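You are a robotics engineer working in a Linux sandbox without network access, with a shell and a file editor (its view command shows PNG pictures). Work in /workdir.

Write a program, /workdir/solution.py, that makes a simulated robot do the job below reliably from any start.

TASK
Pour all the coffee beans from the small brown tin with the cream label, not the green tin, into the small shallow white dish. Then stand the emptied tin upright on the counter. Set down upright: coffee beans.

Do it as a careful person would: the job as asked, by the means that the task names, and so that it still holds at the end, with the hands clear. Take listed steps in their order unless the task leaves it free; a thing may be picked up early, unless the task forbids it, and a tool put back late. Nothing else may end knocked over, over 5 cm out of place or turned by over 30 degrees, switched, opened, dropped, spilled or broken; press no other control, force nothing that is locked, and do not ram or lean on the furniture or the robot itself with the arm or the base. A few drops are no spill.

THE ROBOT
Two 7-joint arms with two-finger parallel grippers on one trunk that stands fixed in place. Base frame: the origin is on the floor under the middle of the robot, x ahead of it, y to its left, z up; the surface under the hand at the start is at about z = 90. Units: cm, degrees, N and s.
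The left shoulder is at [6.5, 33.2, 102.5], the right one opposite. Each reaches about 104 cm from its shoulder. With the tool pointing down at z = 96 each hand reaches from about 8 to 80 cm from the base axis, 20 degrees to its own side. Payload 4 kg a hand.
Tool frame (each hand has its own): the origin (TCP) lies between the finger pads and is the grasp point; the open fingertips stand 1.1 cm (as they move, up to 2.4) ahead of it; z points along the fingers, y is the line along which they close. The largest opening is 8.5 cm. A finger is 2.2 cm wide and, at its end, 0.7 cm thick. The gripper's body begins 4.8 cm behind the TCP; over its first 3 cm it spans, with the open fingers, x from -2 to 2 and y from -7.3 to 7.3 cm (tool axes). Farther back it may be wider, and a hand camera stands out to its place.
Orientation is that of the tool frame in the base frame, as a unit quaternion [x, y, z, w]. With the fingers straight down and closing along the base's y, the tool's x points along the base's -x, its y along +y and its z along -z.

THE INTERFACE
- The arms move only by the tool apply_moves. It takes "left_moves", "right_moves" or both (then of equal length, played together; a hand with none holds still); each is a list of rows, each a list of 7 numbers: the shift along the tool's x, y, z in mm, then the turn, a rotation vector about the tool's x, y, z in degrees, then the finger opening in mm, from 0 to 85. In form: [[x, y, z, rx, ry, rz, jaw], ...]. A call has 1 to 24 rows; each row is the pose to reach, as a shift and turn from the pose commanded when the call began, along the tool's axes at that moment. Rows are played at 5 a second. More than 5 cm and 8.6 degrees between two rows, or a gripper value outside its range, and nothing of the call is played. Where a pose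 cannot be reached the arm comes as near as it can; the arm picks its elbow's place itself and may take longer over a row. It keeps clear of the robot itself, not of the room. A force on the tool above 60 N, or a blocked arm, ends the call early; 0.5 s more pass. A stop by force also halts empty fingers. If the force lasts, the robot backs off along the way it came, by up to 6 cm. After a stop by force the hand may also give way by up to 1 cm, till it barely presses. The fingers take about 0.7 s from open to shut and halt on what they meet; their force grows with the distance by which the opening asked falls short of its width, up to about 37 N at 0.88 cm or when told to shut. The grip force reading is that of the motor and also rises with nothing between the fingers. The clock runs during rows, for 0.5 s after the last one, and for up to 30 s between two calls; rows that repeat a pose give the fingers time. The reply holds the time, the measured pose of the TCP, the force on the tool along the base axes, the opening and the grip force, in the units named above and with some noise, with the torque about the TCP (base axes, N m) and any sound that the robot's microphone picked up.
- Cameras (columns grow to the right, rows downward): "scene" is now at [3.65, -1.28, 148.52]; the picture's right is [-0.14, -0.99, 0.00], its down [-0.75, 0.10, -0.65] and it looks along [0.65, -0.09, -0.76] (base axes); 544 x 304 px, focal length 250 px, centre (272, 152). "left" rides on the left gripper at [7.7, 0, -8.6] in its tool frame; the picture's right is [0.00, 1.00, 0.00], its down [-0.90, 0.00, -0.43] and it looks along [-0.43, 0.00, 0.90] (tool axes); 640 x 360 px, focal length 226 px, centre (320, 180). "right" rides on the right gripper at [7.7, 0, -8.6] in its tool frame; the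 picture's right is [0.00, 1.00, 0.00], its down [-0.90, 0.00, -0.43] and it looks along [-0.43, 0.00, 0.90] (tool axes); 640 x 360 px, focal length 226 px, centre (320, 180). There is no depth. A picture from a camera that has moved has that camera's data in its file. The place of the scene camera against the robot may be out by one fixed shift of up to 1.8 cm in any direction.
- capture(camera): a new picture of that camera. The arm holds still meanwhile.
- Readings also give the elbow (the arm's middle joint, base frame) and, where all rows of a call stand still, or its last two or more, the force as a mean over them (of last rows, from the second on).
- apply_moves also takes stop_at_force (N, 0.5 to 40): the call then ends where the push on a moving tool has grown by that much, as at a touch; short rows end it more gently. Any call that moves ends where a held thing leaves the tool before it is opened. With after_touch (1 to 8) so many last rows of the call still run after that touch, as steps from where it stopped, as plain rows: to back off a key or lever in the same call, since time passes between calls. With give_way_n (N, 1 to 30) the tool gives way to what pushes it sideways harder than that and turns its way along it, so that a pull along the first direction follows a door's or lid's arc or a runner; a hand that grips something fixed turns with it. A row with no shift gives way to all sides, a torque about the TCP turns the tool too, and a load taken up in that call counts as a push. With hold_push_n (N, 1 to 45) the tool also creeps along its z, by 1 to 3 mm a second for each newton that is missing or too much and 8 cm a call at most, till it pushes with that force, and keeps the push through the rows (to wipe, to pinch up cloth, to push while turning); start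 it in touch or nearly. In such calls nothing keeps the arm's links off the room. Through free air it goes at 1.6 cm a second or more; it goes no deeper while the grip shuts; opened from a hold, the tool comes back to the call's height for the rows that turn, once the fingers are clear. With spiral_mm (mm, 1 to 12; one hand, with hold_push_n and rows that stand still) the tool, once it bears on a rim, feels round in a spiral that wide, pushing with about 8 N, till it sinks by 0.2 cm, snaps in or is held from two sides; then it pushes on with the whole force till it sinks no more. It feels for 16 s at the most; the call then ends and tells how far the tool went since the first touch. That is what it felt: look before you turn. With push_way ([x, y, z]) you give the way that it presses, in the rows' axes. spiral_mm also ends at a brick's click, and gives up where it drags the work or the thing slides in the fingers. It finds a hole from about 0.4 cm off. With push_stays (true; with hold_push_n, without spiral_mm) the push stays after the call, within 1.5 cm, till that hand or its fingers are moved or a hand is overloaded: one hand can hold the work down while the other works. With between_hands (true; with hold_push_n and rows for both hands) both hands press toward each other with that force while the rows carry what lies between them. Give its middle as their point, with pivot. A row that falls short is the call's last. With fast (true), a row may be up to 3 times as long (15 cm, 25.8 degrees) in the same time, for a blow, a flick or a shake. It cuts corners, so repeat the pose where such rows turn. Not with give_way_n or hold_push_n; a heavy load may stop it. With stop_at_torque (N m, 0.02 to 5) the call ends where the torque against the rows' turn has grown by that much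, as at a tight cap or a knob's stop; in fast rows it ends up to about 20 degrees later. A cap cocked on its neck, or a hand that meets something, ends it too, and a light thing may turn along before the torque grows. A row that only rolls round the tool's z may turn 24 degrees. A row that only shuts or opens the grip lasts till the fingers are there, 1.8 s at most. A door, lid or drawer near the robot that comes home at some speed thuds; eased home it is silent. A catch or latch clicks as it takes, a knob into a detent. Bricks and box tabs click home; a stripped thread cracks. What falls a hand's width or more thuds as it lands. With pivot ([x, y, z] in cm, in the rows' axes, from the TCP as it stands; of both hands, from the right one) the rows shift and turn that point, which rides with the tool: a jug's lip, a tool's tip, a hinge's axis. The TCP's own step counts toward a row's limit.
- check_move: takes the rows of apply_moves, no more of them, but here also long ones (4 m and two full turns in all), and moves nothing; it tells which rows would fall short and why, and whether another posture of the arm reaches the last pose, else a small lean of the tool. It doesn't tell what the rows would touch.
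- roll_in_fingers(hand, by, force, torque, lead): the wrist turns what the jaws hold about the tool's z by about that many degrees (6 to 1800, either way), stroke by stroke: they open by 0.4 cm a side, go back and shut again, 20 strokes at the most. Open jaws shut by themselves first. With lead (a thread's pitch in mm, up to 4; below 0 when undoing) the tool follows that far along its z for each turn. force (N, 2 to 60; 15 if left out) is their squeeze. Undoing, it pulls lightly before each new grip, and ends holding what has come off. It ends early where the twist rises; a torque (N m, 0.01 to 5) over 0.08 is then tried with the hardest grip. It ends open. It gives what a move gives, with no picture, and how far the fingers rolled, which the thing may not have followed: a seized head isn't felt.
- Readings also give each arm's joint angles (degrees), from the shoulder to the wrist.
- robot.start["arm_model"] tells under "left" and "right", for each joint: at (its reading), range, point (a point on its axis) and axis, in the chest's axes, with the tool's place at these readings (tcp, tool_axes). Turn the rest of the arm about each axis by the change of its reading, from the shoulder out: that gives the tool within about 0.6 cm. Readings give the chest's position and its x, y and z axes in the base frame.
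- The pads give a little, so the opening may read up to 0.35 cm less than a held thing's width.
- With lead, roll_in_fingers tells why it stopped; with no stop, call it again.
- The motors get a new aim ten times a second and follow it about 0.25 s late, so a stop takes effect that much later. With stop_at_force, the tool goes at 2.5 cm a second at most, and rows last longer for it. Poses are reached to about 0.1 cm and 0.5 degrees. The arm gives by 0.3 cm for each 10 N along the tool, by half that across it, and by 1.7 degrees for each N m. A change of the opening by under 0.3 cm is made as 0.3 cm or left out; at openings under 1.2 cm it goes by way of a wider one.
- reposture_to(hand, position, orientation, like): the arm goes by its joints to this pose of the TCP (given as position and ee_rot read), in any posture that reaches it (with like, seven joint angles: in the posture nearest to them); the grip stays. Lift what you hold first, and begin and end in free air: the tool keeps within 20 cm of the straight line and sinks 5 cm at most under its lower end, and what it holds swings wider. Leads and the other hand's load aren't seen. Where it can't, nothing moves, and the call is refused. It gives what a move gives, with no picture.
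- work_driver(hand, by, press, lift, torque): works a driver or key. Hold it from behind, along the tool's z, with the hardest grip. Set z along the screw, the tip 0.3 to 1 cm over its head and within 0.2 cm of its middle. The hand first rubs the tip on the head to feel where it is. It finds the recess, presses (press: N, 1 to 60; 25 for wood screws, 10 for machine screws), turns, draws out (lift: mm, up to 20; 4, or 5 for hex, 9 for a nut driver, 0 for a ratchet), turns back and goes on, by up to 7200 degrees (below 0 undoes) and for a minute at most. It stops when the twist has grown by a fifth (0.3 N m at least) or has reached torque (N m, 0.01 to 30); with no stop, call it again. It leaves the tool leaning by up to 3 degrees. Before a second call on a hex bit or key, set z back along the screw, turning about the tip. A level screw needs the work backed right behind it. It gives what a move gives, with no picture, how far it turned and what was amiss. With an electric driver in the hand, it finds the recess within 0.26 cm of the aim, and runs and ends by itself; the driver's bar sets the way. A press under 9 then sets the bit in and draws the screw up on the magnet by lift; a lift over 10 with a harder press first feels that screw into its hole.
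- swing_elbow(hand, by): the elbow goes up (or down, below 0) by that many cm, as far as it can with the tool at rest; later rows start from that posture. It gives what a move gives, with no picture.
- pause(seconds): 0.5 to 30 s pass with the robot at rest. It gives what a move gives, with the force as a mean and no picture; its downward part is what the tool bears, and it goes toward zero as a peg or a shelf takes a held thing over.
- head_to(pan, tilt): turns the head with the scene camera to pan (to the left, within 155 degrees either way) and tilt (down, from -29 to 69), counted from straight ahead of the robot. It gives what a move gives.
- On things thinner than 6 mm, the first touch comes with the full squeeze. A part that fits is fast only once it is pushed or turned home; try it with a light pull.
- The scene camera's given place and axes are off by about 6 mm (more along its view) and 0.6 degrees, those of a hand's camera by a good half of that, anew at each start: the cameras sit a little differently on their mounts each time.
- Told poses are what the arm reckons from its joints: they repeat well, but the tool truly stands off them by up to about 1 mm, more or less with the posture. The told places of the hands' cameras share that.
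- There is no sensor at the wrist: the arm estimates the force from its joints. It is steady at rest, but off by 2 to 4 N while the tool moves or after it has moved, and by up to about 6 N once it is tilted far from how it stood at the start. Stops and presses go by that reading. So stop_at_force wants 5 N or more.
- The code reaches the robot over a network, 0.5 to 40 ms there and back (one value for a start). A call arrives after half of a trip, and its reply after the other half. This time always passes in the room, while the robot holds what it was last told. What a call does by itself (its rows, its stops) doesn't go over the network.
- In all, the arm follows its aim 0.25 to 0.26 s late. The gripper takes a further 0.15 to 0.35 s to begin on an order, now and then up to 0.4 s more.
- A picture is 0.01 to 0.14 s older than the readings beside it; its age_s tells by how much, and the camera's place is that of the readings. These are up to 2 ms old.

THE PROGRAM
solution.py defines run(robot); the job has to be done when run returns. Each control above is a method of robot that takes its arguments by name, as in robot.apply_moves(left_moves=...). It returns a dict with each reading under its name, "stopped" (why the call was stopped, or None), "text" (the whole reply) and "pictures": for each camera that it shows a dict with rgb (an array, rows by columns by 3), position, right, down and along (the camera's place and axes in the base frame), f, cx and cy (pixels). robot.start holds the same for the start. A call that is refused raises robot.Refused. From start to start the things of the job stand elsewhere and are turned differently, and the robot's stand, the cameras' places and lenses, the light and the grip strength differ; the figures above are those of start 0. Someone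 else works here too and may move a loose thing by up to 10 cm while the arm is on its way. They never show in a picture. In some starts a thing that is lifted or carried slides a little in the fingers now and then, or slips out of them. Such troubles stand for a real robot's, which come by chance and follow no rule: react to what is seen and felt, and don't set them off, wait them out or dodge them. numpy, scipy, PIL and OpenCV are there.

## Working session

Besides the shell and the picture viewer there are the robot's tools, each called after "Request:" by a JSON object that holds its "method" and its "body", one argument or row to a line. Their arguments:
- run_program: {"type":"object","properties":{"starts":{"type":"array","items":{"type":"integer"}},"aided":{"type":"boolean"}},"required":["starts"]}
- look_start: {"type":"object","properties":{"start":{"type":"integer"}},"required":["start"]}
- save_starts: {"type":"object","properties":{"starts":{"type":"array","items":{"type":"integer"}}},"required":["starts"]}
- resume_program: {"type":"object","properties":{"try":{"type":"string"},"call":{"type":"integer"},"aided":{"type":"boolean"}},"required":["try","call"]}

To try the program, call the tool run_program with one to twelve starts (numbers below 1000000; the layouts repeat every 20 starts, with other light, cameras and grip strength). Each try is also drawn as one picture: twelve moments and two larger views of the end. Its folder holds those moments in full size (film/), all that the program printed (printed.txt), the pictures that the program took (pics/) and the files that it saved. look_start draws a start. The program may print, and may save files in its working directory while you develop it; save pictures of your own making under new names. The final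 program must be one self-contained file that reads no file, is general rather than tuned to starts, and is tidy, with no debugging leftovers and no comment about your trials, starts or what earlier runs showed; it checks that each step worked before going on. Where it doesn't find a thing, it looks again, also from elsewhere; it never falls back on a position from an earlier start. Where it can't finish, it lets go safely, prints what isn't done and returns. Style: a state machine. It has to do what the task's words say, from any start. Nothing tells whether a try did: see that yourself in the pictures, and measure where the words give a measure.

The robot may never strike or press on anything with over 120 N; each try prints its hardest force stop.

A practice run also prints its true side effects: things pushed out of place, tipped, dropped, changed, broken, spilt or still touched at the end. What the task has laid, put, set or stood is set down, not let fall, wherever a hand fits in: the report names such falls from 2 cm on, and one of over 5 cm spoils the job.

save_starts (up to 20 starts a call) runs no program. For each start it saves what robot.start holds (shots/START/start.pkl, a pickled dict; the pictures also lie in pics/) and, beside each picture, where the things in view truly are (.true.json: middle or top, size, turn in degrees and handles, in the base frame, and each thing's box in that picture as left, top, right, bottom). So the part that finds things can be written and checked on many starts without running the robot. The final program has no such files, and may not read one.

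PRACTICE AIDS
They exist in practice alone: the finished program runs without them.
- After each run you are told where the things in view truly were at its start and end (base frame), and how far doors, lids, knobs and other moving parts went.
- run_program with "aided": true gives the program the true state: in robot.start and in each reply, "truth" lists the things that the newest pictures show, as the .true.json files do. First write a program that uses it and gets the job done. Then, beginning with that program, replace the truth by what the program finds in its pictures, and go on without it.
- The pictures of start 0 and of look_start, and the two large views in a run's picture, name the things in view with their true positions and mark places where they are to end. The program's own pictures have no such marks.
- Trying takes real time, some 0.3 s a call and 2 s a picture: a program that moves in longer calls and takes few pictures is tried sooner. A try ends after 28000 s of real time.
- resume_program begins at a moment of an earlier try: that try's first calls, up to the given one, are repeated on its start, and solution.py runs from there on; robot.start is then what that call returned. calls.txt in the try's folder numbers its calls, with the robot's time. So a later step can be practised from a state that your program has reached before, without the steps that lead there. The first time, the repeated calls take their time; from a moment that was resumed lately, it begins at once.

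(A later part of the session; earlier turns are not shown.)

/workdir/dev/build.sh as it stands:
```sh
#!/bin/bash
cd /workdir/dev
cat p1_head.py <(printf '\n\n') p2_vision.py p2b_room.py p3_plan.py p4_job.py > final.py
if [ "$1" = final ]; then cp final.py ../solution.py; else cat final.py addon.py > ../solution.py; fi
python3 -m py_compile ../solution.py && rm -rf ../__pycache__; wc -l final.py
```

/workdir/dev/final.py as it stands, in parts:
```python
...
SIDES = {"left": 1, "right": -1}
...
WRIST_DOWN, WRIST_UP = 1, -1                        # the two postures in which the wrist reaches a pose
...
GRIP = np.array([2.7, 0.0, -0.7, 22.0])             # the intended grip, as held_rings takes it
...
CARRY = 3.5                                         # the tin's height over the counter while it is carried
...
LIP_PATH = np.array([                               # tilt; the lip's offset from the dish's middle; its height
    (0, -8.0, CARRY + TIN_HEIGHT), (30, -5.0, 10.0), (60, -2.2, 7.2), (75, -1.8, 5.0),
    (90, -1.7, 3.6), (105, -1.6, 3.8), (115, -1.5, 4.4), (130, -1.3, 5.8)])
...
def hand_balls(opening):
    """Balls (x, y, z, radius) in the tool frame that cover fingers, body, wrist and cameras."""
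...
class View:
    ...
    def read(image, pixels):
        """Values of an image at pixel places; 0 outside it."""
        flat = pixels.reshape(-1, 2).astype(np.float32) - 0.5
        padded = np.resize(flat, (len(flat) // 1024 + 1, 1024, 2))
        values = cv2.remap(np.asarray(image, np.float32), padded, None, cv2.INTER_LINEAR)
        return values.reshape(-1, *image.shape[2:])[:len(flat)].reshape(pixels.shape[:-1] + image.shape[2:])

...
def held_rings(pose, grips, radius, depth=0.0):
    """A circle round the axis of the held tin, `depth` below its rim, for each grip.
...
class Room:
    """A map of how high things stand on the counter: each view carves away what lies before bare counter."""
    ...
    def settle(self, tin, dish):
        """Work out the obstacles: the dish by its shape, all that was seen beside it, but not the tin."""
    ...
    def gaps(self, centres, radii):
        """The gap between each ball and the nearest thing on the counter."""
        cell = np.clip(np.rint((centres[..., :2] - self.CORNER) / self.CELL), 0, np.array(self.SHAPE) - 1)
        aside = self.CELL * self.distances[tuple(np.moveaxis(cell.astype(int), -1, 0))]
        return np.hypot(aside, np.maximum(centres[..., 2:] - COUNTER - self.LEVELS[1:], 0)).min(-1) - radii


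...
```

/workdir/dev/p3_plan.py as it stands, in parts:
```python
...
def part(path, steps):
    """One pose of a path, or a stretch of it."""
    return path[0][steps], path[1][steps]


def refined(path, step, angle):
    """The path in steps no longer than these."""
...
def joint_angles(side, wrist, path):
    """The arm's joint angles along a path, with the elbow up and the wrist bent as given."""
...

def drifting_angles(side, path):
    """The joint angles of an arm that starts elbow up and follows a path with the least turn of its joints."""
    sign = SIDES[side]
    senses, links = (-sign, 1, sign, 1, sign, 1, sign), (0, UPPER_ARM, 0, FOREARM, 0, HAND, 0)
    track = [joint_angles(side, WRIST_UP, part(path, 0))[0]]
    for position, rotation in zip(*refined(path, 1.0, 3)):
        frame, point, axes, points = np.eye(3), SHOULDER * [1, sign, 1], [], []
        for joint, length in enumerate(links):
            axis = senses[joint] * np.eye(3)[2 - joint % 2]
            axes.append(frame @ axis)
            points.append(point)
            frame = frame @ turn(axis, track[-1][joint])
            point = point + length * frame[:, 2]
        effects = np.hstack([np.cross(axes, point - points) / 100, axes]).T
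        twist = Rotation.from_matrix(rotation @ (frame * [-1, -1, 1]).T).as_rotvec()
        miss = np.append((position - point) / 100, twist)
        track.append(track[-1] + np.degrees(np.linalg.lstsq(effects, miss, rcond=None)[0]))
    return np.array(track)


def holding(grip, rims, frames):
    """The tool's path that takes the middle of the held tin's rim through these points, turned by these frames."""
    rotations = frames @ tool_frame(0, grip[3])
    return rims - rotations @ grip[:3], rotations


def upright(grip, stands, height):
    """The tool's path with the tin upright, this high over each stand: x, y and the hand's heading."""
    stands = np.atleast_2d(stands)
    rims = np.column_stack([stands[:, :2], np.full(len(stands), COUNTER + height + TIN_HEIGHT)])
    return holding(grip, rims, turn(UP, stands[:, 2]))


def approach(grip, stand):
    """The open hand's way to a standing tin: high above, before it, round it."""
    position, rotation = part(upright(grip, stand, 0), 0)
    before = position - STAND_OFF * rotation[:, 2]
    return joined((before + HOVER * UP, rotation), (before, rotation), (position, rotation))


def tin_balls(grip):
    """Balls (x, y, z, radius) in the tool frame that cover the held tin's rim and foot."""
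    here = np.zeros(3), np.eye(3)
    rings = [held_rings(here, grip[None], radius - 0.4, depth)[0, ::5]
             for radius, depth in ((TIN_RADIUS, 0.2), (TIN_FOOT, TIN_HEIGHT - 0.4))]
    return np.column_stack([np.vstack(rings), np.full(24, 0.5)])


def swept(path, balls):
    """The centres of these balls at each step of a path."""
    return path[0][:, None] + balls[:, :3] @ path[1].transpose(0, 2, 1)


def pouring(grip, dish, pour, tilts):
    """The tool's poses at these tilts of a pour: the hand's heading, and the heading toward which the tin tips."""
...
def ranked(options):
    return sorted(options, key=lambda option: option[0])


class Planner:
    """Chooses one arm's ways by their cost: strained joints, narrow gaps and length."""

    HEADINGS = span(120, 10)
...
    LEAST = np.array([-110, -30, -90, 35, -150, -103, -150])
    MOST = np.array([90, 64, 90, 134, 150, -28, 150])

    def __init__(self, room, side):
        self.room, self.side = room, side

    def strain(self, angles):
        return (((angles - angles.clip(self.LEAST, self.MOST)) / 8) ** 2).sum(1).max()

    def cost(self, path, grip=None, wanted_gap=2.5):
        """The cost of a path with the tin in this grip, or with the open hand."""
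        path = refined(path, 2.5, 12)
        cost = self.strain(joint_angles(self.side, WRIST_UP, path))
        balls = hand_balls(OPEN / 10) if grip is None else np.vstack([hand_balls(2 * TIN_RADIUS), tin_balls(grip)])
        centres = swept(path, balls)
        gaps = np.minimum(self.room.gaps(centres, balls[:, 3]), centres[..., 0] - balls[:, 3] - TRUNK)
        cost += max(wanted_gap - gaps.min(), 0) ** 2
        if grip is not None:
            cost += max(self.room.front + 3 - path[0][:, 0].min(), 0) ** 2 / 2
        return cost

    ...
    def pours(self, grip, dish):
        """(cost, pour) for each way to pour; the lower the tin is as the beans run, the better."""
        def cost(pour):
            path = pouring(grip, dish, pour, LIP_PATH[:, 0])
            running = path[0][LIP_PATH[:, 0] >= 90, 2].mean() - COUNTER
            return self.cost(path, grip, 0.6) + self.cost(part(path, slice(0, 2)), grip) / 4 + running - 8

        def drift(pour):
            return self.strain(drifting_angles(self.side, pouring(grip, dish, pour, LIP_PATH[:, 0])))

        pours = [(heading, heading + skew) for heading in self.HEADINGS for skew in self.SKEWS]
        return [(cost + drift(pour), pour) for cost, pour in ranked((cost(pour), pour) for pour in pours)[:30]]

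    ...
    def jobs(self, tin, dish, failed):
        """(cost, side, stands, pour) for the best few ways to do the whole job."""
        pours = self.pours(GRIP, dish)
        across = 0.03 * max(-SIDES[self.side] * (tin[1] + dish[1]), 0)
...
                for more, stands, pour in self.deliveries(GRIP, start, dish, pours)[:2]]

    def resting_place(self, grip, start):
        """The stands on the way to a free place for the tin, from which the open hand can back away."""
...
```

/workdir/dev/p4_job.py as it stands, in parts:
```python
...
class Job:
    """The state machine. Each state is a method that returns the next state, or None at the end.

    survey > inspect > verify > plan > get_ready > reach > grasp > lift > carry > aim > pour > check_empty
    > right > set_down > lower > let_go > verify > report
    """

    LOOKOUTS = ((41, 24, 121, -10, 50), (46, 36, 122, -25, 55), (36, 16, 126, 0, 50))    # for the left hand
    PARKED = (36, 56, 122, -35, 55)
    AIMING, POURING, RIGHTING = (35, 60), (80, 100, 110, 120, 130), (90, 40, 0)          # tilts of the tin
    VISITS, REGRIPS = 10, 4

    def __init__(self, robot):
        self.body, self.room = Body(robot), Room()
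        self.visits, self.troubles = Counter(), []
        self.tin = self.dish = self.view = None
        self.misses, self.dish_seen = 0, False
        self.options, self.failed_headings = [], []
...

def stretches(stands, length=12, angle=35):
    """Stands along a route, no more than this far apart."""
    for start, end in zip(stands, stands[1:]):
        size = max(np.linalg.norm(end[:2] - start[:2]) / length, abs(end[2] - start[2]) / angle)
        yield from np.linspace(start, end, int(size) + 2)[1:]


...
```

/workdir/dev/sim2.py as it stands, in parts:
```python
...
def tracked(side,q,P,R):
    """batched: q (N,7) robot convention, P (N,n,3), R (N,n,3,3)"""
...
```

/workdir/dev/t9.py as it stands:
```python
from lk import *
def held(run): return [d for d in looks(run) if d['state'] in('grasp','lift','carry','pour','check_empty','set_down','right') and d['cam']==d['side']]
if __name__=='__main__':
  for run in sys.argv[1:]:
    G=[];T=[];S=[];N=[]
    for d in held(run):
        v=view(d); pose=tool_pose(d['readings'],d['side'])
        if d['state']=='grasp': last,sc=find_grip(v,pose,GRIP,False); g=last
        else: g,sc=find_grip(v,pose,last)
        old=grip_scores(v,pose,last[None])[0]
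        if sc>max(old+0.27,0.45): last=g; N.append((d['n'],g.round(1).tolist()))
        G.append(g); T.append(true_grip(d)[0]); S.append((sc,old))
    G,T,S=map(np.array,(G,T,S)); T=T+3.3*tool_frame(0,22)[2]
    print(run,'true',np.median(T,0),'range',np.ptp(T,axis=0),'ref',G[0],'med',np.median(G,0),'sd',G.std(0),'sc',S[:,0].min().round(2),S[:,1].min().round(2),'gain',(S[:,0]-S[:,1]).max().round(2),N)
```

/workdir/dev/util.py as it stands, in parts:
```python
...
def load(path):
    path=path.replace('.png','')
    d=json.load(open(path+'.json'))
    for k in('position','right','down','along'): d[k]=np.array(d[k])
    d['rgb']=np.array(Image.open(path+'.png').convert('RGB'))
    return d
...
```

View /workdir/pics/a.png

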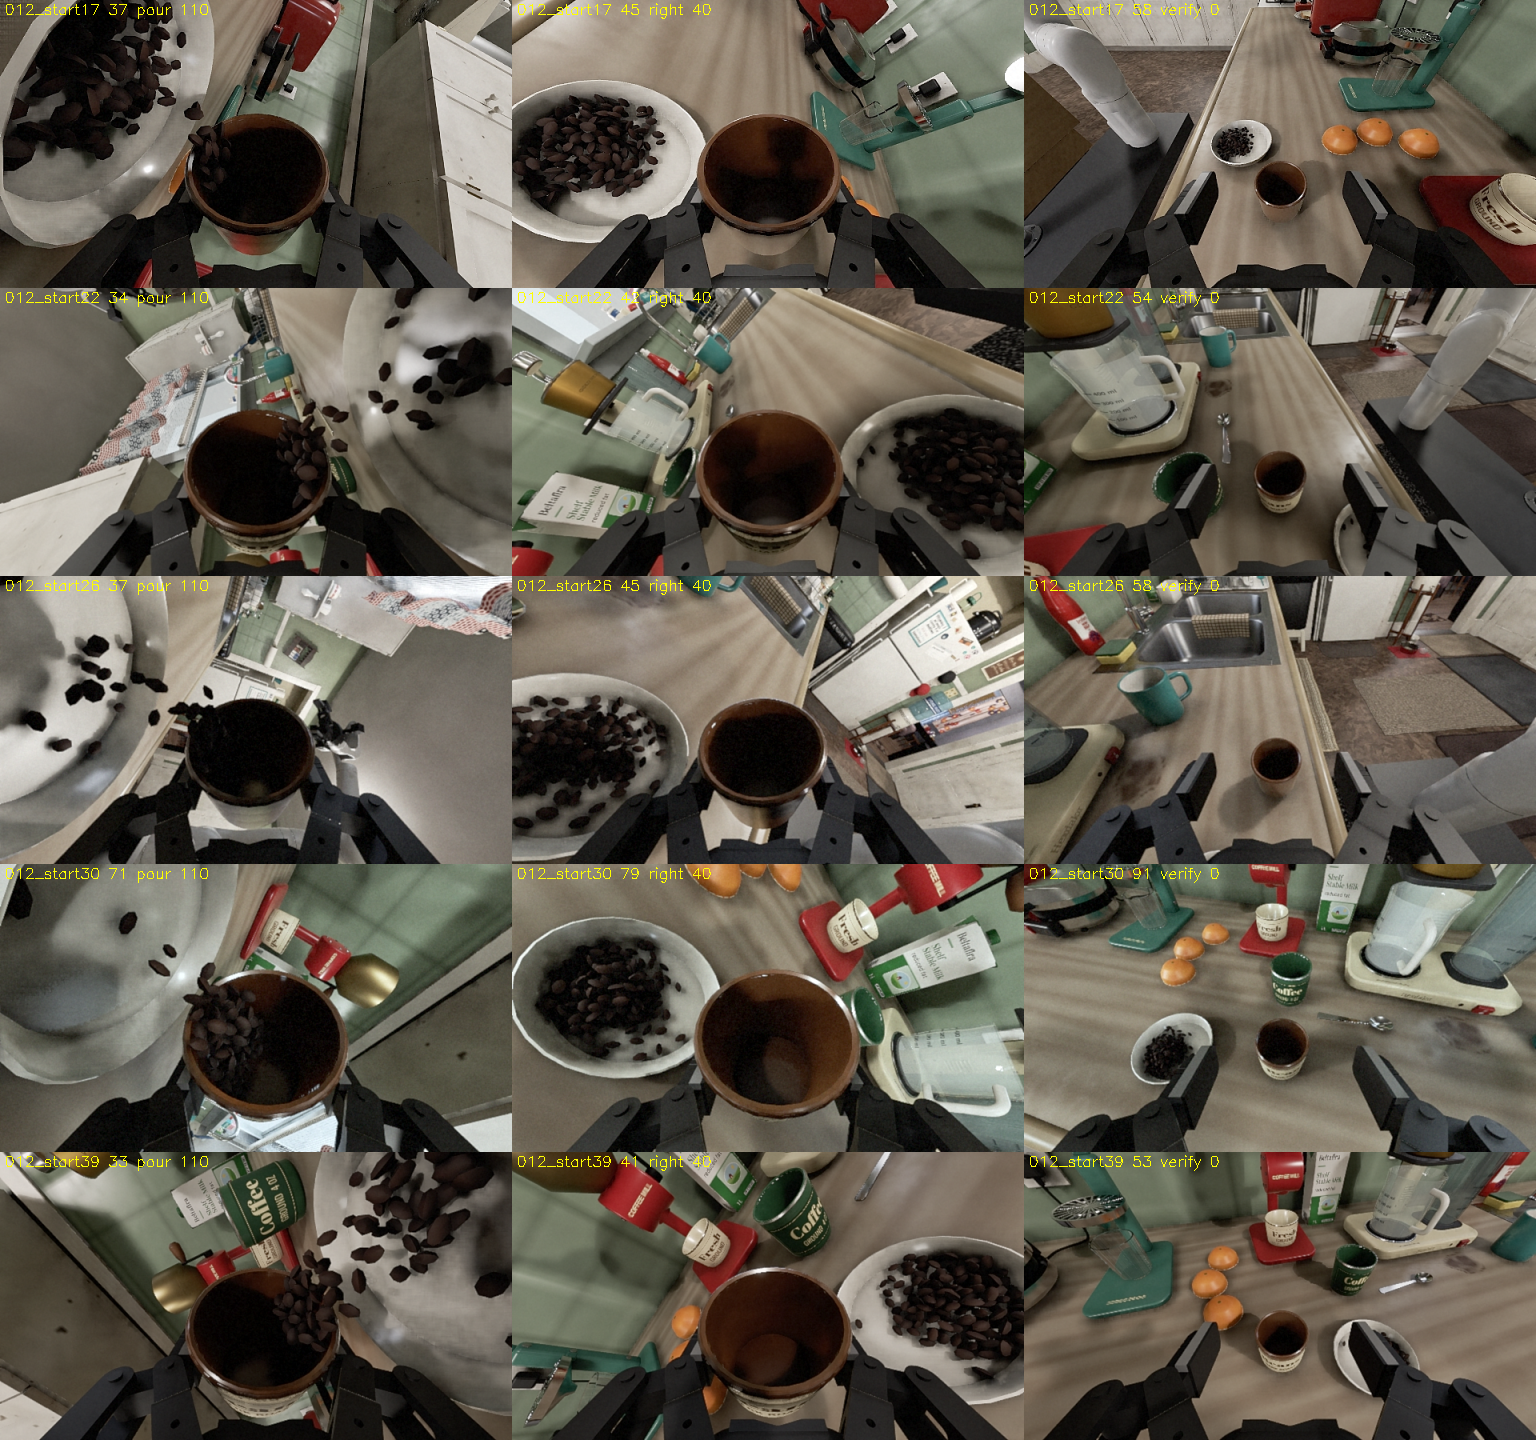

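```bash
cd /workdir/runs; sed -n '/== grasp/,$p' 012_start30/log.txt | grep -v find_dish | head -48 | cut -c1-135; for r in 17 26; do echo; grep -E "plan [lr]| app | swi " 012_start$r/log.txt | sed -n '4,$p' | sed 's/F \[.*\] w [0-9.]*//' | cut -c1-100; done
```

```text
== grasp
  #14 app l 46.2 [72.73, 1.09, 94.07] F [3 0 3] w 6.6 q [ 18  45   3 102  37 -40 -22] e 132 
  #15 look left coff [73.3, 0.5, 93.5] t0 butt [58.5, 5.8, 91.2] t0
      find_grip [ 3.24  0.46 -1.46 22.  ] 0.83
   grip [ 2.69  0.   -0.63 22.  ] bias [ 0.54  0.46 -0.84  0.  ]
== lift
  #16 app l 47.8 [72.84, 1.06, 97.66] F [4 1 0] w 6.72 q [ 17  41   1 101  40 -36 -25] e 134 
  #17 look left coff [73.2, 0.8, 95.7] t8 butt [58.5, 5.8, 91.2] t0
      find_grip [ 1.99  0.48 -0.9  13.75] 0.81
   plan left [ 73.23   1.1  -40.  ] [ 63.98  15.36 -58.72] [ 64.74  14.62 -60.  ] [ -60. -128.]
== set_down
  #18 app l 50.5 [66.96, -3.51, 98.78] F [ 4  2 -1] w 6.8 q [ 27  41   5 112  21 -51 -13] e 134 
  #19 look left coff [68.0, -4.4, 94.3] t14 butt [58.5, 5.8, 91.2] t0
      find_grip [-0.68  0.41 -0.24 25.12] 0.68
  #20 app l 52.7 [61.08, -8.31, 101.62] F [2 0 0] w 6.8 q [ 38  30   4 111  14 -26 -12] e 139 
  #21 look left coff [61.5, -8.6, 96.9] t4 butt [58.5, 5.8, 91.2] t0
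      find_grip [-0.77  0.42 -0.26 27.62] 0.71
== lower
  #22 app l 54.1 [61.11, -8.31, 101.74] F [ 2  1 -1] w 6.8 q [ 37  30   4 110  15 -26 -12] e 139 
  #23 app l 58.1 [61.05, -8.3, 98.28] F [2 1 2] w 6.8 q [ 39  34   5 112  12 -31 -11] e 138 stopped in row 17 (left hand): the force on
== let_go
  #24 app l 59.6 [61.06, -8.32, 98.36] F [3 0 1] w 8.52 q [ 39  33   5 112  12 -31 -11] e 138 
  #25 app l 61.4 [55.49, -3.62, 101.79] F [3 1 3] w 8.52 q [ 38  23   5 124  13 -32 -10] e 141 
  #26 app l 62.7 [55.51, -3.61, 107.98] F [3 1 0] w 8.52 q [ 35  15   1 119  17 -19 -14] e 143 
== verify
  #27 look left coff [61.5, -8.6, 93.5] t0 butt [58.5, 5.8, 91.2] t0
      find_tin [60.67 -8.49] 1.0
== plan
   costs 1.0l 1.0l 1.1l 1.1l 1.1l 1.1l 1.2l 1.2l 2.3r 2.4r 2.4r 3.5r 3.5r 3.7r 3.8r 3.8r
== get_ready
  #28 rep l 72.8 [53.91, -12.37, 108.08] F [ 3 -1  1] w 8.52 q [  68   53   -2   52 -112  -93   72] e 128 
   plan left [60.67 -8.49 30.  ] [60.94 -6.93 34.85] [61.22 -5.37 40.  ] [ 40. 108.]
== reach
  #30 look left coff [61.5, -8.6, 93.5] t0 butt [58.5, 5.8, 91.2] t0
      find_tin [60.95 -9.11] 1.0
  #31 app l 78.0 [54.22, -12.94, 96.92] F [ 1 -1  4] w 8.52 q [  68   61   -3   57 -111  -88   61] e 123 
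  #32 look left coff [61.5, -8.6, 93.5] t0 butt [58.5, 5.8, 91.2] t0
      find_tin [61.56 -8.96] 0.95
  #33 app l 82.2 [61.28, -9.14, 94.04] F [2 0 2] w 8.52 q [  61   62   -1   59 -109  -80   60] e 122 
== grasp
  #34 app l 84.4 [61.25, -9.15, 94.11] F [3 1 2] w 6.64 q [  61   62   -1   59 -109  -80   60] e 122 
  #35 look left coff [61.8, -8.9, 93.5] t0 butt [58.5, 5.8, 91.2] t0
      find_grip [ 3.03  0.37 -1.66 22.  ] 0.78
   grip [ 2.63  0.   -0.67 22.  ] bias [ 0.4   0.37 -0.99  0.  ]
== lift
  #36 app l 86.0 [61.25, -9.15, 97.61] F [ 3 -2  1] w 6.72 q [  61   60   -1   58 -109  -82   63] e 124 
  #37 look left coff [61.8, -9.1, 95.6] t3 butt [58.5, 5.8, 91.2] t0
      find_grip [ 2.53  0.49 -1.33 26.  ] 0.72

  #15 app r 55.7 [69.24, 0.54, 94.02]  q [ 51  54   3  80 -95 -59  51] e 127 
  #17 app r 57.3 [69.31, 0.51, 97.49]  q [ 51  50   2  80 -96 -60  55] e 129 
   plan right [ 69.69   0.36 -19.96] [62.68  6.32 34.72] [55.67 12.27 90.  ] [ 90. 165.]
  #20 app r 60.5 [65.71, 3.3, 97.48]  q [ 47  40   1 105 -57 -43  31] e 135 
  #22 app r 62.9 [62.44, 6.17, 98.05]  q [ 26  37 -12 116  -5 -44  10] e 136 
  #24 app r 65.3 [59.16, 9.09, 98.19]  q [  1  44 -32 109  49 -33  -9] e 133 
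  #26 app r 67.7 [55.62, 12.02, 97.94]  q [ -1  52 -32  89 109 -45 -50] e 129 
  #28 app r 70.6 [53.28, 12.64, 99.53]  q [ -2  43 -42 104  81 -22   4] e 134 
  #30 app r 73.2 [50.03, 13.53, 99.11]  q [ 19  34 -20 118  37 -37  56] e 138 
  #32 app r 78.3 [48.91, 13.37, 97.88]  q [ 34  36  -7 126  17 -54  84] e 137 
  #34 app r 83.2 [47.59, 13.74, 98.25]  q [ 45  40   0 131   6 -71 104] e 135 
  #36 app r 86.1 [46.72, 13.98, 98.55]  q [ 50  43   2 132   1 -79 113] e 133 
  #38 app r 89.3 [46.05, 14.0, 99.53]  q [ 54  47   5 133  -3 -89 120] e 131 
  #40 app r 92.3 [45.02, 14.23, 100.65]  q [ 58  49   8 134  -6 -96 126] e 130 
  #42 app r 95.6 [48.49, 13.34, 98.26]  q [ 41  37  -4 129   7 -62  96] e 136 
  #44 app r 99.4 [52.36, 12.33, 98.99]  q [ -1  41 -43 108  62 -18  25] e 135 
  #46 app r 102.8 [55.09, 11.51, 97.24]  q [-18  87 -95  90  55  33  34] e 106 
  #48 swi r 108.7 [55.08, 11.54, 97.22]  q [ -4  52 -38  90 -64  39 125] e 129  right hand out of re
  #49 app r 110.3 [53.62, 7.01, 96.68]  q [-10  51 -39  96 -63  40 128] e 129 
  #51 app r 112.1 [52.13, 2.43, 96.33]  q [-16  50 -40 101 -63  43 132] e 130 
  #53 app r 113.4 [52.16, 2.46, 96.34]  q [-16  50 -40 101 -63  43 132] e 130 
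  #54 app r 117.4 [52.16, 2.41, 92.71]  q [-16  54 -39 101 -64  41 138] e 127 stopped in row 17 (rig
  #55 app r 118.9 [52.16, 2.41, 92.71]  q [-16  54 -39 101 -64  41 138] e 127 
  #56 app r 120.4 [52.17, -4.26, 95.49]  q [-23  50 -37 102 -58  50 134] e 130 
  #57 app r 122.4 [52.11, -4.25, 108.04]  q [-24  36 -38  96 -56  60 116] e 137 

  #14 app l 46.5 [40.82, 9.27, 93.98]  q [-11  38  -4 125 105 -69 -19] e 136 
  #16 app l 48.0 [40.77, 9.25, 97.54]  q [-12  33  -4 124 107 -71 -25] e 138 
   plan left [ 40.77   8.87 -89.81] [ 39.54  -7.48 -79.93] [ 38.32 -23.84 -70.  ] [-70.  15.]
  #19 app l 50.7 [40.15, 1.04, 97.44]  q [ -2  31 -10 129  89 -60 -21] e 138 
  #21 app l 52.9 [39.52, -7.12, 97.52]  q [ 11  31 -15 131  64 -52 -14] e 139 
  #23 app l 55.1 [38.85, -15.25, 97.47]  q [ 27  32 -17 128  38 -46  -6] e 138 
  #25 app l 57.2 [38.18, -23.51, 97.51]  q [ 43  35 -14 120  18 -41   0] e 137 
  #27 app l 60.4 [40.5, -24.83, 99.21]  q [ 14  46 -44 108  48 -24 -40] e 132 
  #29 app l 63.0 [43.22, -24.06, 98.92]  q [ -2  71 -72 100  74  -5 -64] e 117 
  #31 app l 67.7 [43.81, -23.87, 99.17]  q [ -5  94 -94  96  69  15 -58] e 100 
  #33 swi l 73.7 [43.79, -23.85, 99.19]  q [ -4  77 -74  96 -57  12  55] e 112  left hand out of rea
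  #34 app l 78.0 [45.19, -23.52, 99.88]  q [ -4  80 -71  93 -64  22  46] e 110 
  #36 app l 80.8 [45.92, -23.34, 99.99]  q [ -4  84 -71  91 -66  26  41] e 108 
  #38 app l 83.7 [46.81, -23.09, 100.0]  q [ -4  86 -70  90 -68  29  35] e 106 
  #40 app l 86.6 [47.7, -22.82, 101.75]  q [ -5  87 -72  90 -72  30  31] e 105 
  #42 app l 89.9 [44.49, -23.65, 99.65]  q [ -4  78 -71  94 -61  19  50] e 112 
  #44 app l 93.6 [40.76, -24.68, 98.67]  q [  0  72 -81 106 -43 -17  70] e 116 
  #46 app l 96.8 [38.35, -25.36, 97.13]  q [ 11  65 -75 116 -27 -46  79] e 121 
  #48 swi l 101.2 [38.32, -25.41, 97.11]  q [ 43  36 -15 117  16 -38   2] e 136 
  #49 app l 102.5 [40.03, -31.32, 97.57]  q [ 33  45 -27 100  44 -26 -10] e 133 
  #51 app l 104.9 [41.51, -37.32, 97.59]  q [ 16  81 -86  78  76  21   5] e 110 
  #53 app l 106.2 [41.48, -37.33, 97.56]  q [ 16  81 -86  78  76  20   5] e 110 
  #54 app l 110.3 [41.5, -37.35, 94.09]  q [ 16  83 -84  78  76  18   6] e 108 stopped in row 18 (le
  #55 app l 112.0 [41.51, -37.34, 94.06]  q [ 16  83 -84  78  76  18   6] e 108 
  #56 app l 113.7 [42.19, -30.39, 96.93]  q [  7  80 -85  88  74  18   5] e 111 
  #57 app l 115.4 [42.13, -30.47, 108.11]  q [  8  73 -95  82  66  30   8] e 115 
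```

```bash
cd /workdir/dev && cp p3_plan.py p3_plan_drift.txt && python3 - <<'E'
s=open('p3_plan.py').read()
a=s.index('def drifting_angles'); b=s.index('def holding')
s=s[:a]+s[b:]
s=s.replace('''        def drift(pour):
            return self.strain(drifting_angles(self.side, pouring(grip, dish, pour, LIP_PATH[:, 0])))

''','').replace("return [(cost + drift(pour), pour) for cost, pour in ranked((cost(pour), pour) for pour in pours)[:30]]","return [(cost(pour), pour) for pour in pours]")
s=s.replace('''    def strain(self, angles):
        return (((angles - angles.clip(self.LEAST, self.MOST)) / 8) ** 2).sum(1).max()

''','').replace('''        cost = self.strain(joint_angles(self.side, WRIST_UP, path))
''','''        angles = joint_angles(self.side, WRIST_UP, path)
        cost = (((angles - angles.clip(self.LEAST, self.MOST)) / 8) ** 2).sum(1).max()
''').replace("[-110, -30, -90, 35,","[-110, -30, 0, 35,").replace("[90, 64, 90, 134, 150, -28, 150]","[65, 66, 0, 134, 150, -33, 150]")
open('p3_plan.py','w').write(s)
E
./build.sh; cat > t16.py <<'E'
from sim2 import *
np.set_printoptions(precision=0)
def staged(side,paths):
    Qs=[];Es=[];A=[]; q=None
    for p in paths:
        p=refined(p,1.5,4); a=joint_angles(side,-1,p)
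        if q is None or abs(q[2])>12: q=a[0]
        Q,E=tracked(side,q[None],p[0][None],p[1][None]); q=Q[0,-1]; Qs.append(Q[0]); Es.append(E[0]); A.append(a)
    Q,E,A=map(np.vstack,(Qs,Es,A))
    return f"e{E[:,2].min():.0f} j1 {Q[:,0].max():3.0f} j4 {Q[:,3].max():3.0f} j6 {Q[:,5].max():3.0f}/{A[:,5].max():3.0f} j7 {abs(Q[:,6]).max():3.0f}"
def legs(st):
    S=[st[0],*stretches(st)]; return [upright(GRIP,np.array([a,b]),CARRY) for a,b in zip(S,S[1:])]
for run,seen,tin,dish in pickle.load(open('rooms.pkl','rb'))[int(sys.argv[1])::2]:
    room=Room(); room.seen=seen; room.settle(tin,dish)
    c,side,st,pour=ranked(j for s in SIDES for j in Planner(room,s).jobs(tin,dish,[]))[0]
    ap=approach(GRIP,st[0]); P=Planner(room,side); T=[0,*Job.AIMING,*Job.POURING,*Job.RIGHTING]; rest=P.resting_place(GRIP,st[-1])
    o=[staged(side,legs(st)),staged(side,[pouring(GRIP,dish,pour,np.linspace(a,b,8)) for a,b in zip(T,T[1:])]),staged(side,legs(rest))[:4]]
    def gap(p,balls): return room.gaps(swept(p,balls),balls[:,3]).min()
    b=pouring(GRIP,dish,pour,np.linspace(0,130,27))
    hb=np.vstack([hand_balls(7),tin_balls(GRIP)]); lip=held_rings(part(b,21),GRIP[None],3.5)[0][:,2].min()-90
    print(f"{run[9:]:>2} {side[0]} c{c:4.1f} h{st[0,2]:4.0f}>{pour[0]:4.0f} s{pour[1]-pour[0]:3.0f} lip{lip:.1f} gaps {gap(refined(ap,1,5),hand_balls(8.5)):.1f} {gap(refined(upright(GRIP,st,CARRY),1,5),hb):.1f} |",' | '.join(o),flush=True)
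E
sed -i 's/(90, 40, 0)          #/(95, 65, 35, 0)      #/; s/length=12, angle=35/length=12, angle=25/' p4_job.py; ./build.sh; (python3 t16.py 0 & python3 t16.py 1; wait) | sort -n
```

```text
986 final.py
986 final.py
 0 l c 1.5 h -60> -50 s-68 lip3.8 gaps 2.7 2.8 | e134 j1  -9 j4 132 j6 -53/-58 j7  39 | e132 j1  75 j4 135 j6 -30/-31 j7 142 | e138
 1 l c 2.1 h -90> -70 s-68 lip3.8 gaps 2.8 2.0 | e134 j1  -0 j4 115 j6 -55/-59 j7  37 | e132 j1  76 j4 135 j6 -25/-31 j7 137 | e134
 2 l c 2.5 h -10>-100 s-75 lip4.5 gaps 2.7 2.9 | e129 j1  39 j4 122 j6 -37/-43 j7  51 | e129 j1   9 j4 141 j6 -55/-59 j7 141 | e129
 3 l c 1.8 h -80> -90 s-68 lip3.8 gaps 2.2 2.8 | e131 j1   3 j4 104 j6 -66/-70 j7  51 | e131 j1  55 j4 138 j6 -27/-36 j7 133 | e131
 4 l c 2.2 h -80> -80 s-75 lip4.5 gaps 3.7 2.7 | e132 j1  12 j4 106 j6 -46/-54 j7  45 | e130 j1  67 j4 123 j6 -20/-33 j7 132 | e133
 5 l c 2.4 h -90> -90 s-75 lip4.5 gaps 2.9 2.3 | e129 j1  21 j4 103 j6 -52/-57 j7  58 | e129 j1  63 j4 117 j6 -16/-32 j7 130 | e129
 6 l c 4.3 h-110> -50 s 75 lip4.5 gaps 2.8 2.1 | e135 j1  71 j4 131 j6 -39/-40 j7  31 | e126 j1  92 j4 113 j6 -25/-27 j7 156 | e131
 7 l c 1.6 h -80> -80 s-68 lip3.8 gaps 3.8 2.8 | e131 j1  -1 j4 101 j6 -59/-64 j7  46 | e133 j1  59 j4 135 j6 -27/-32 j7 133 | e133
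 8 r c 9.5 h -30> -70 s-75 lip4.5 gaps 0.6 0.5 | e123 j1  53 j4  61 j6 -71/-71 j7  67 | e124 j1  72 j4 127 j6 -70/-76 j7 128 | e124
 9 l c 3.1 h -20>-100 s-85 lip5.9 gaps 3.4 3.3 | e130 j1  40 j4 118 j6 -39/-39 j7  52 | e127 j1   4 j4 129 j6 -64/-68 j7 134 | e130
10 r c 7.3 h -30> -20 s-68 lip3.8 gaps 1.1 0.6 | e123 j1  66 j4  58 j6 -71/-71 j7  68 | e123 j1  80 j4 126 j6 -18/-37 j7 130 | e123
11 l c 1.6 h  20>  70 s 75 lip4.5 gaps 2.6 2.3 | e125 j1  47 j4 100 j6 -57/-57 j7  53 | e125 j1  61 j4 131 j6 -66/-71 j7 133 | e125
12 l c 1.4 h -70> -70 s-68 lip3.8 gaps 2.4 2.1 | e134 j1  -5 j4 108 j6 -57/-61 j7  38 | e132 j1  64 j4 135 j6 -23/-31 j7 135 | e135
13 l c 5.0 h  30>  70 s 85 lip5.9 gaps 1.5 1.3 | e128 j1  52 j4  99 j6 -66/-66 j7  45 | e127 j1  75 j4 116 j6 -81/-87 j7 117 | e128
14 r c 5.7 h -30> -80 s-75 lip4.5 gaps 1.5 0.9 | e125 j1  58 j4  67 j6 -72/-72 j7  63 | e126 j1  68 j4 129 j6 -72/-78 j7 130 | e126
15 l c 3.0 h  30> -40 s-68 lip3.8 gaps 2.1 2.0 | e138 j1  23 j4 141 j6 -53/-53 j7  24 | e132 j1  69 j4 137 j6 -32/-32 j7 144 | e139
16 l c 2.0 h -90> -80 s-75 lip4.5 gaps 5.1 2.5 | e132 j1  15 j4 100 j6 -49/-54 j7  45 | e130 j1  67 j4 123 j6 -20/-33 j7 132 | e133
17 r c10.7 h -30>  90 s 68 lip3.8 gaps 0.4 0.5 | e126 j1  53 j4 117 j6 -37/-40 j7  62 | e132 j1  67 j4 131 j6 -22/-30 j7 133 | e132
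18 l c 1.3 h -40> -50 s-68 lip3.8 gaps 2.4 3.0 | e135 j1  -8 j4 128 j6 -51/-51 j7  35 | e132 j1  67 j4 136 j6 -28/-31 j7 139 | e138
19 r c 8.7 h -10> -40 s-68 lip3.8 gaps 0.6 0.6 | e123 j1  62 j4  81 j6 -51/-51 j7  61 | e123 j1  63 j4 137 j6 -47/-51 j7 135 | e123
```

```bash
cd /workdir/dev; cat build.sh; cat p1_head.py; cat p3_plan.py
```

```text
#!/bin/bash
cd /workdir/dev
cat p1_head.py <(printf '\n\n') p2_vision.py p2b_room.py p3_plan.py p4_job.py > final.py
if [ "$1" = final ]; then cp final.py ../solution.py; else cat final.py addon.py > ../solution.py; fi
python3 -m py_compile ../solution.py && rm -rf ../__pycache__; wc -l final.py
"""Pour the coffee beans from the brown tin into the white dish, then stand the tin on the counter.

The job is a state machine (class Job). Lengths are in cm and angles in degrees, in the base frame.
A pose is a pair (position, rotation matrix); a path is the same with a leading axis of steps.
"""
from collections import Counter

import cv2
import numpy as np
from scipy import ndimage
from scipy.spatial.transform import Rotation

UP = np.array([0.0, 0.0, 1.0])
COUNTER = 90.0
TIN_RADIUS, TIN_FOOT, TIN_HEIGHT = 3.5, 3.0, 6.8    # the height is that of the middle of its rolled rim
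TIN_ROLL = 0.2                                      # half the thickness of that rim
DISH_RADIUS, DISH_HEIGHT = 5.9, 2.3

SIDES = {"left": 1, "right": -1}
SHOULDER = np.array([6.0, 33.0, 102.5])
UPPER_ARM, FOREARM, HAND = 42.1, 31.4, 31.0
WRIST_DOWN, WRIST_UP = 1, -1                        # the two postures in which the wrist reaches a pose
TRUNK = 13.0                                        # how far forward the trunk and shoulders stand
OPEN = 85                                           # mm

GRIP = np.array([2.7, 0.0, -0.7, 22.0])             # the intended grip, as held_rings takes it
STAND_OFF, HOVER = 8.0, 11.0                        # the hand comes from this far behind, and above that
CARRY = 3.5                                         # the tin's height over the counter while it is carried
POUR_GAP = 0.6                                      # left between the hand or tin and the dish
LIP_PATH = np.array([                               # tilt; the lip's offset from the dish's middle; its height
    (0, -8.0, CARRY + TIN_HEIGHT), (30, -5.0, 10.0), (60, -2.2, 7.2), (75, -1.8, 5.0),
    (90, -1.7, 3.6), (105, -1.6, 3.8), (115, -1.5, 4.4), (130, -1.3, 5.8)])

SURE = 0.75                                         # the score from which a thing counts as found
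LIKELY = 0.5                                        # the same, for a thing that is where it was expected


# ---------------------------------------------------------------- geometry

def turn(axis, degrees):
    """Rotation matrix about a unit axis; a stack of them for an array of angles."""
    return Rotation.from_rotvec(np.multiply.outer(degrees, np.asarray(axis, float)), degrees=True).as_matrix()


def level(heading):
    """Horizontal unit vector."""
    return np.array([np.cos(np.radians(heading)), np.sin(np.radians(heading)), 0.0])


def tool_frame(heading, dip):
    """Fingers along the heading and dipped below it, closing sideways, with the camera on top."""
    cos, sin = np.cos(np.radians(dip)), np.sin(np.radians(dip))
    x, z = level(heading) * sin + UP * cos, level(heading) * cos - UP * sin
    return np.column_stack([x, np.cross(z, x), z])


def ring(radius, height=0.0, count=36):
    """Points of a level circle round the z axis."""
    angle = np.arange(count) * 2 * np.pi / count
    return np.column_stack([radius * np.cos(angle), radius * np.sin(angle), np.full(count, height)])


def above(xy, height):
    """The point at this height over a place on the counter."""
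    return np.array([xy[0], xy[1], COUNTER + height])


def grid(*axes):
    """All combinations of the values on these axes, one in each row."""
    return np.stack(np.meshgrid(*axes, indexing="ij"), -1).reshape(-1, len(axes))


def span(reach, step):
    """Values from -reach to reach."""
    return np.arange(-reach, reach + step / 2, step)


def hand_balls(opening):
    """Balls (x, y, z, radius) in the tool frame that cover fingers, body, wrist and cameras."""
    half = opening / 2
    finger = [(0, half + 0.3, 0.4, 1.0), (0, half + 0.4, -1.2, 1.1), (0, half + 1.1, -3.3, 1.6),
              (0, 5.6, -5.8, 1.8), (0, 5.0, -8.2, 1.8), (0, 3.2, -5.2, 1.9), (5.2, 3.0, -15.2, 2.1)]
    middle = [(0, 0, z, 3.9) for z in (-8.6, -13, -18, -23)]
    middle += [(0, 0, -27.5, 4.8), (0, 0, -31, 5.4), (7.8, 0, -9.8, 2.0)]
    return np.array(finger + [(x, -y, z, r) for x, y, z, r in finger] + middle)


def tool_pose(reply, side):
    return (np.array(reply[side + "_position"], float),
            Rotation.from_quat(reply[side + "_ee_rot"]).as_matrix())


def robot_balls(reply, side):
    """Balls (x, y, z, radius) in the base frame that cover a hand and its forearm."""
    position, rotation = tool_pose(reply, side)
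    balls = hand_balls(reply[side + "_width"])
    balls[:, :3] = position + balls[:, :3] @ rotation.T
    forearm = np.linspace(position - 31 * rotation[:, 2], reply[side + "_elbow"], 8)
    return np.vstack([balls, np.column_stack([forearm, np.full(8, 5.5)])])




# ---------------------------------------------------------------- planning

def joined(*paths):
    """One path from poses and paths."""
    return (np.vstack([positions for positions, _ in paths]),
            np.concatenate([rotations.reshape(-1, 3, 3) for _, rotations in paths]))


def part(path, steps):
    """One pose of a path, or a stretch of it."""
    return path[0][steps], path[1][steps]


def refined(path, step, angle):
    """The path in steps no longer than these."""
    positions, rotations = path[0], Rotation.from_matrix(path[1])
    shifts, turns = np.diff(positions, axis=0), (rotations[:-1].inv() * rotations[1:]).as_rotvec()
    sizes = np.maximum(np.linalg.norm(shifts, axis=1) / step, np.degrees(np.linalg.norm(turns, axis=1)) / angle)
    counts = np.maximum(np.ceil(sizes), 1).astype(int)
    legs = np.append(0, np.repeat(np.arange(len(counts)), counts))
    shares = np.concatenate([[0], *(np.arange(1, count + 1) / count for count in counts)])[:, None]
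    return (positions[legs] + shares * shifts[legs],
            (rotations[legs] * Rotation.from_rotvec(shares * turns[legs])).as_matrix())


def joint_angles(side, wrist, path):
    """The arm's joint angles along a path, with the elbow up and the wrist bent as given."""
    positions, rotations = joined(path)
    sign = SIDES[side]
    reach = positions - HAND * rotations[:, :, 2] - SHOULDER * [1, sign, 1]
    yaw = np.arctan2(reach[:, 1], reach[:, 0])
    rise = np.arctan2(reach[:, 2], np.hypot(reach[:, 0], reach[:, 1]))
    stretch = ((reach ** 2).sum(1) - UPPER_ARM ** 2 - FOREARM ** 2) / (2 * UPPER_ARM * FOREARM)
    elbow = np.arccos(stretch.clip(-1, 1))
    lean = np.pi / 2 - rise - np.arctan2(FOREARM * np.sin(elbow), UPPER_ARM + FOREARM * np.cos(elbow))
    forearm = Rotation.from_euler("ZY", np.column_stack([yaw, lean + elbow])).as_matrix()
    hand = forearm.transpose(0, 2, 1) @ rotations * [-1, -1, 1]
    twist = np.unwrap(np.arctan2(wrist * hand[:, 1, 2], wrist * hand[:, 0, 2]))
    roll = np.unwrap(np.arctan2(wrist * hand[:, 2, 1], -wrist * hand[:, 2, 0]))
    bend = wrist * np.arccos(np.clip(hand[:, 2, 2], -1, 1))
    return np.degrees(np.column_stack([-sign * yaw, lean, 0 * lean, elbow, sign * twist, bend, sign * roll]))


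def holding(grip, rims, frames):
    """The tool's path that takes the middle of the held tin's rim through these points, turned by these frames."""
    rotations = frames @ tool_frame(0, grip[3])
    return rims - rotations @ grip[:3], rotations


def upright(grip, stands, height):
    """The tool's path with the tin upright, this high over each stand: x, y and the hand's heading."""
    stands = np.atleast_2d(stands)
    rims = np.column_stack([stands[:, :2], np.full(len(stands), COUNTER + height + TIN_HEIGHT)])
    return holding(grip, rims, turn(UP, stands[:, 2]))


def approach(grip, stand):
    """The open hand's way to a standing tin: high above, before it, round it."""
    position, rotation = part(upright(grip, stand, 0), 0)
    before = position - STAND_OFF * rotation[:, 2]
    return joined((before + HOVER * UP, rotation), (before, rotation), (position, rotation))


def tin_balls(grip):
    """Balls (x, y, z, radius) in the tool frame that cover the held tin's rim and foot."""
    here = np.zeros(3), np.eye(3)
    rings = [held_rings(here, grip[None], radius - 0.4, depth)[0, ::5]
             for radius, depth in ((TIN_RADIUS, 0.2), (TIN_FOOT, TIN_HEIGHT - 0.4))]
    return np.column_stack([np.vstack(rings), np.full(24, 0.5)])


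def swept(path, balls):
    """The centres of these balls at each step of a path."""
    return path[0][:, None] + balls[:, :3] @ path[1].transpose(0, 2, 1)


def pouring(grip, dish, pour, tilts):
    """The tool's poses at these tilts of a pour: the hand's heading, and the heading toward which the tin tips."""
    heading, way = pour
    tips = turn(level(way + 90), tilts)
    offsets, heights = (np.interp(tilts, LIP_PATH[:, 0], LIP_PATH[:, column]) for column in (1, 2))
    lips = above(dish, 0) + np.outer(offsets, level(way)) + np.outer(heights, UP)
    positions, rotations = holding(grip, lips - TIN_RADIUS * tips @ level(way), tips @ turn(UP, heading))
    balls = np.vstack([hand_balls(2 * TIN_RADIUS), tin_balls(grip)])
    centres, room = swept((positions, rotations), balls), balls[:, 3] + POUR_GAP
    aside = np.maximum(np.linalg.norm(centres[..., :2] - dish, axis=2) - DISH_RADIUS, 0)
    lowest = np.maximum(room, (aside < room) * (DISH_HEIGHT + np.sqrt(np.maximum(room ** 2 - aside ** 2, 0))))
    return positions + np.outer((COUNTER + lowest - centres[..., 2]).max(1).clip(0), UP), rotations


def pour_stand(dish, pour):
    """Where the tin hangs upright before and after a pour."""
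    return np.append(dish + (LIP_PATH[0, 1] - TIN_RADIUS) * level(pour[1])[:2], pour[0])


def ranked(options):
    return sorted(options, key=lambda option: option[0])


class Planner:
    """Chooses one arm's ways by their cost: strained joints, narrow gaps and length."""

    HEADINGS = span(120, 10)
    SKEWS = (-85, -75, -68, 68, 75, 85)             # between the hand's heading and the way that the tin tips
    LEAST = np.array([-110, -30, 0, 35, -150, -103, -150])
    MOST = np.array([65, 66, 0, 134, 150, -33, 150])

    def __init__(self, room, side):
        self.room, self.side = room, side

    def cost(self, path, grip=None, wanted_gap=2.5):
        """The cost of a path with the tin in this grip, or with the open hand."""
        path = refined(path, 2.5, 12)
        angles = joint_angles(self.side, WRIST_UP, path)
        cost = (((angles - angles.clip(self.LEAST, self.MOST)) / 8) ** 2).sum(1).max()
        balls = hand_balls(OPEN / 10) if grip is None else np.vstack([hand_balls(2 * TIN_RADIUS), tin_balls(grip)])
        centres = swept(path, balls)
        gaps = np.minimum(self.room.gaps(centres, balls[:, 3]), centres[..., 0] - balls[:, 3] - TRUNK)
        cost += max(wanted_gap - gaps.min(), 0) ** 2
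        if grip is not None:
            cost += max(self.room.front + 3 - path[0][:, 0].min(), 0) ** 2 / 2
        return cost

    def grasps(self, tin, failed):
        """(cost, stand) for each heading from which to take the tin, the best first; failed headings cost more."""
        def cost(stand):
            return self.cost(approach(GRIP, stand)) + 4 * sum(abs(stand[2] - heading) < 15 for heading in failed)

        return ranked((cost(stand), stand) for stand in grid([tin[0]], [tin[1]], self.HEADINGS))

    def pours(self, grip, dish):
        """(cost, pour) for each way to pour; the lower the tin is as the beans run, the better."""
        def cost(pour):
            path = pouring(grip, dish, pour, LIP_PATH[:, 0])
            running = path[0][LIP_PATH[:, 0] >= 90, 2].mean() - COUNTER
            return self.cost(path, grip, 0.6) + self.cost(part(path, slice(0, 2)), grip) / 4 + running - 8

        pours = [(heading, heading + skew) for heading in self.HEADINGS for skew in self.SKEWS]
        return [(cost(pour), pour) for pour in pours]

    def route(self, grip, start, end):
        """(cost, stands) of the way on which to carry the tin, low over the counter, from one stand to another."""
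        def by(via):
            first, second = np.linalg.norm(via - start[:2]), np.linalg.norm(end[:2] - via)
            stands = np.array([start, [*via, start[2] + (end[2] - start[2]) * first / (first + second + 0.1)], end])
            length = 0.03 * (first + second) + 0.005 * abs(end[2] - start[2])
            return self.cost(upright(grip, stands, CARRY), grip) + length, stands

        return ranked(map(by, (start[:2] + end[:2]) / 2 + grid(span(15, 5), span(15, 7.5))))[0]

    def deliveries(self, grip, start, dish, pours):
        """(cost, stands, pour) for the best few ways to carry the tin from this stand and pour."""
        def roughly(option):
            end = pour_stand(dish, option[1])
            return option[0] + 0.01 * abs(end[2] - start[2]) + 0.05 * np.linalg.norm(end[:2] - start[:2])

        options = []
        for cost, pour in sorted(pours, key=roughly)[:5]:
            more, stands = self.route(grip, start, pour_stand(dish, pour))
            options.append((cost + more, stands, pour))
        return ranked(options)

    def jobs(self, tin, dish, failed):
        """(cost, side, stands, pour) for the best few ways to do the whole job."""
        pours = self.pours(GRIP, dish)
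        across = 0.03 * max(-SIDES[self.side] * (tin[1] + dish[1]), 0)
        return [(across + cost + more, self.side, stands, pour) for cost, start in self.grasps(tin, failed)[:4]
                for more, stands, pour in self.deliveries(GRIP, start, dish, pours)[:2]]

    def resting_place(self, grip, start):
        """The stands on the way to a free place for the tin, from which the open hand can back away."""
        def cost(stand):
            gap = self.room.gaps(above(stand, 0), TIN_RADIUS)
            crowding = max(5 - gap, 0) ** 2 + max(self.room.front + 7 - stand[0], 0) ** 2
            way = 0.1 * np.linalg.norm(stand[:2] - start[:2]) + 0.01 * abs(stand[2] - start[2])
            return self.cost(approach(grip, stand)) + crowding + way

        if cost(start) < 3:
            return start[None]
        stands = ranked((cost(stand), stand) for stand in start + grid(span(12, 3), span(12, 3), span(25, 25)))
        routes = [(cost, *self.route(grip, start, stand)) for cost, stand in stands[:3]]
        return min(routes, key=lambda route: route[0] + route[1])[2]
```

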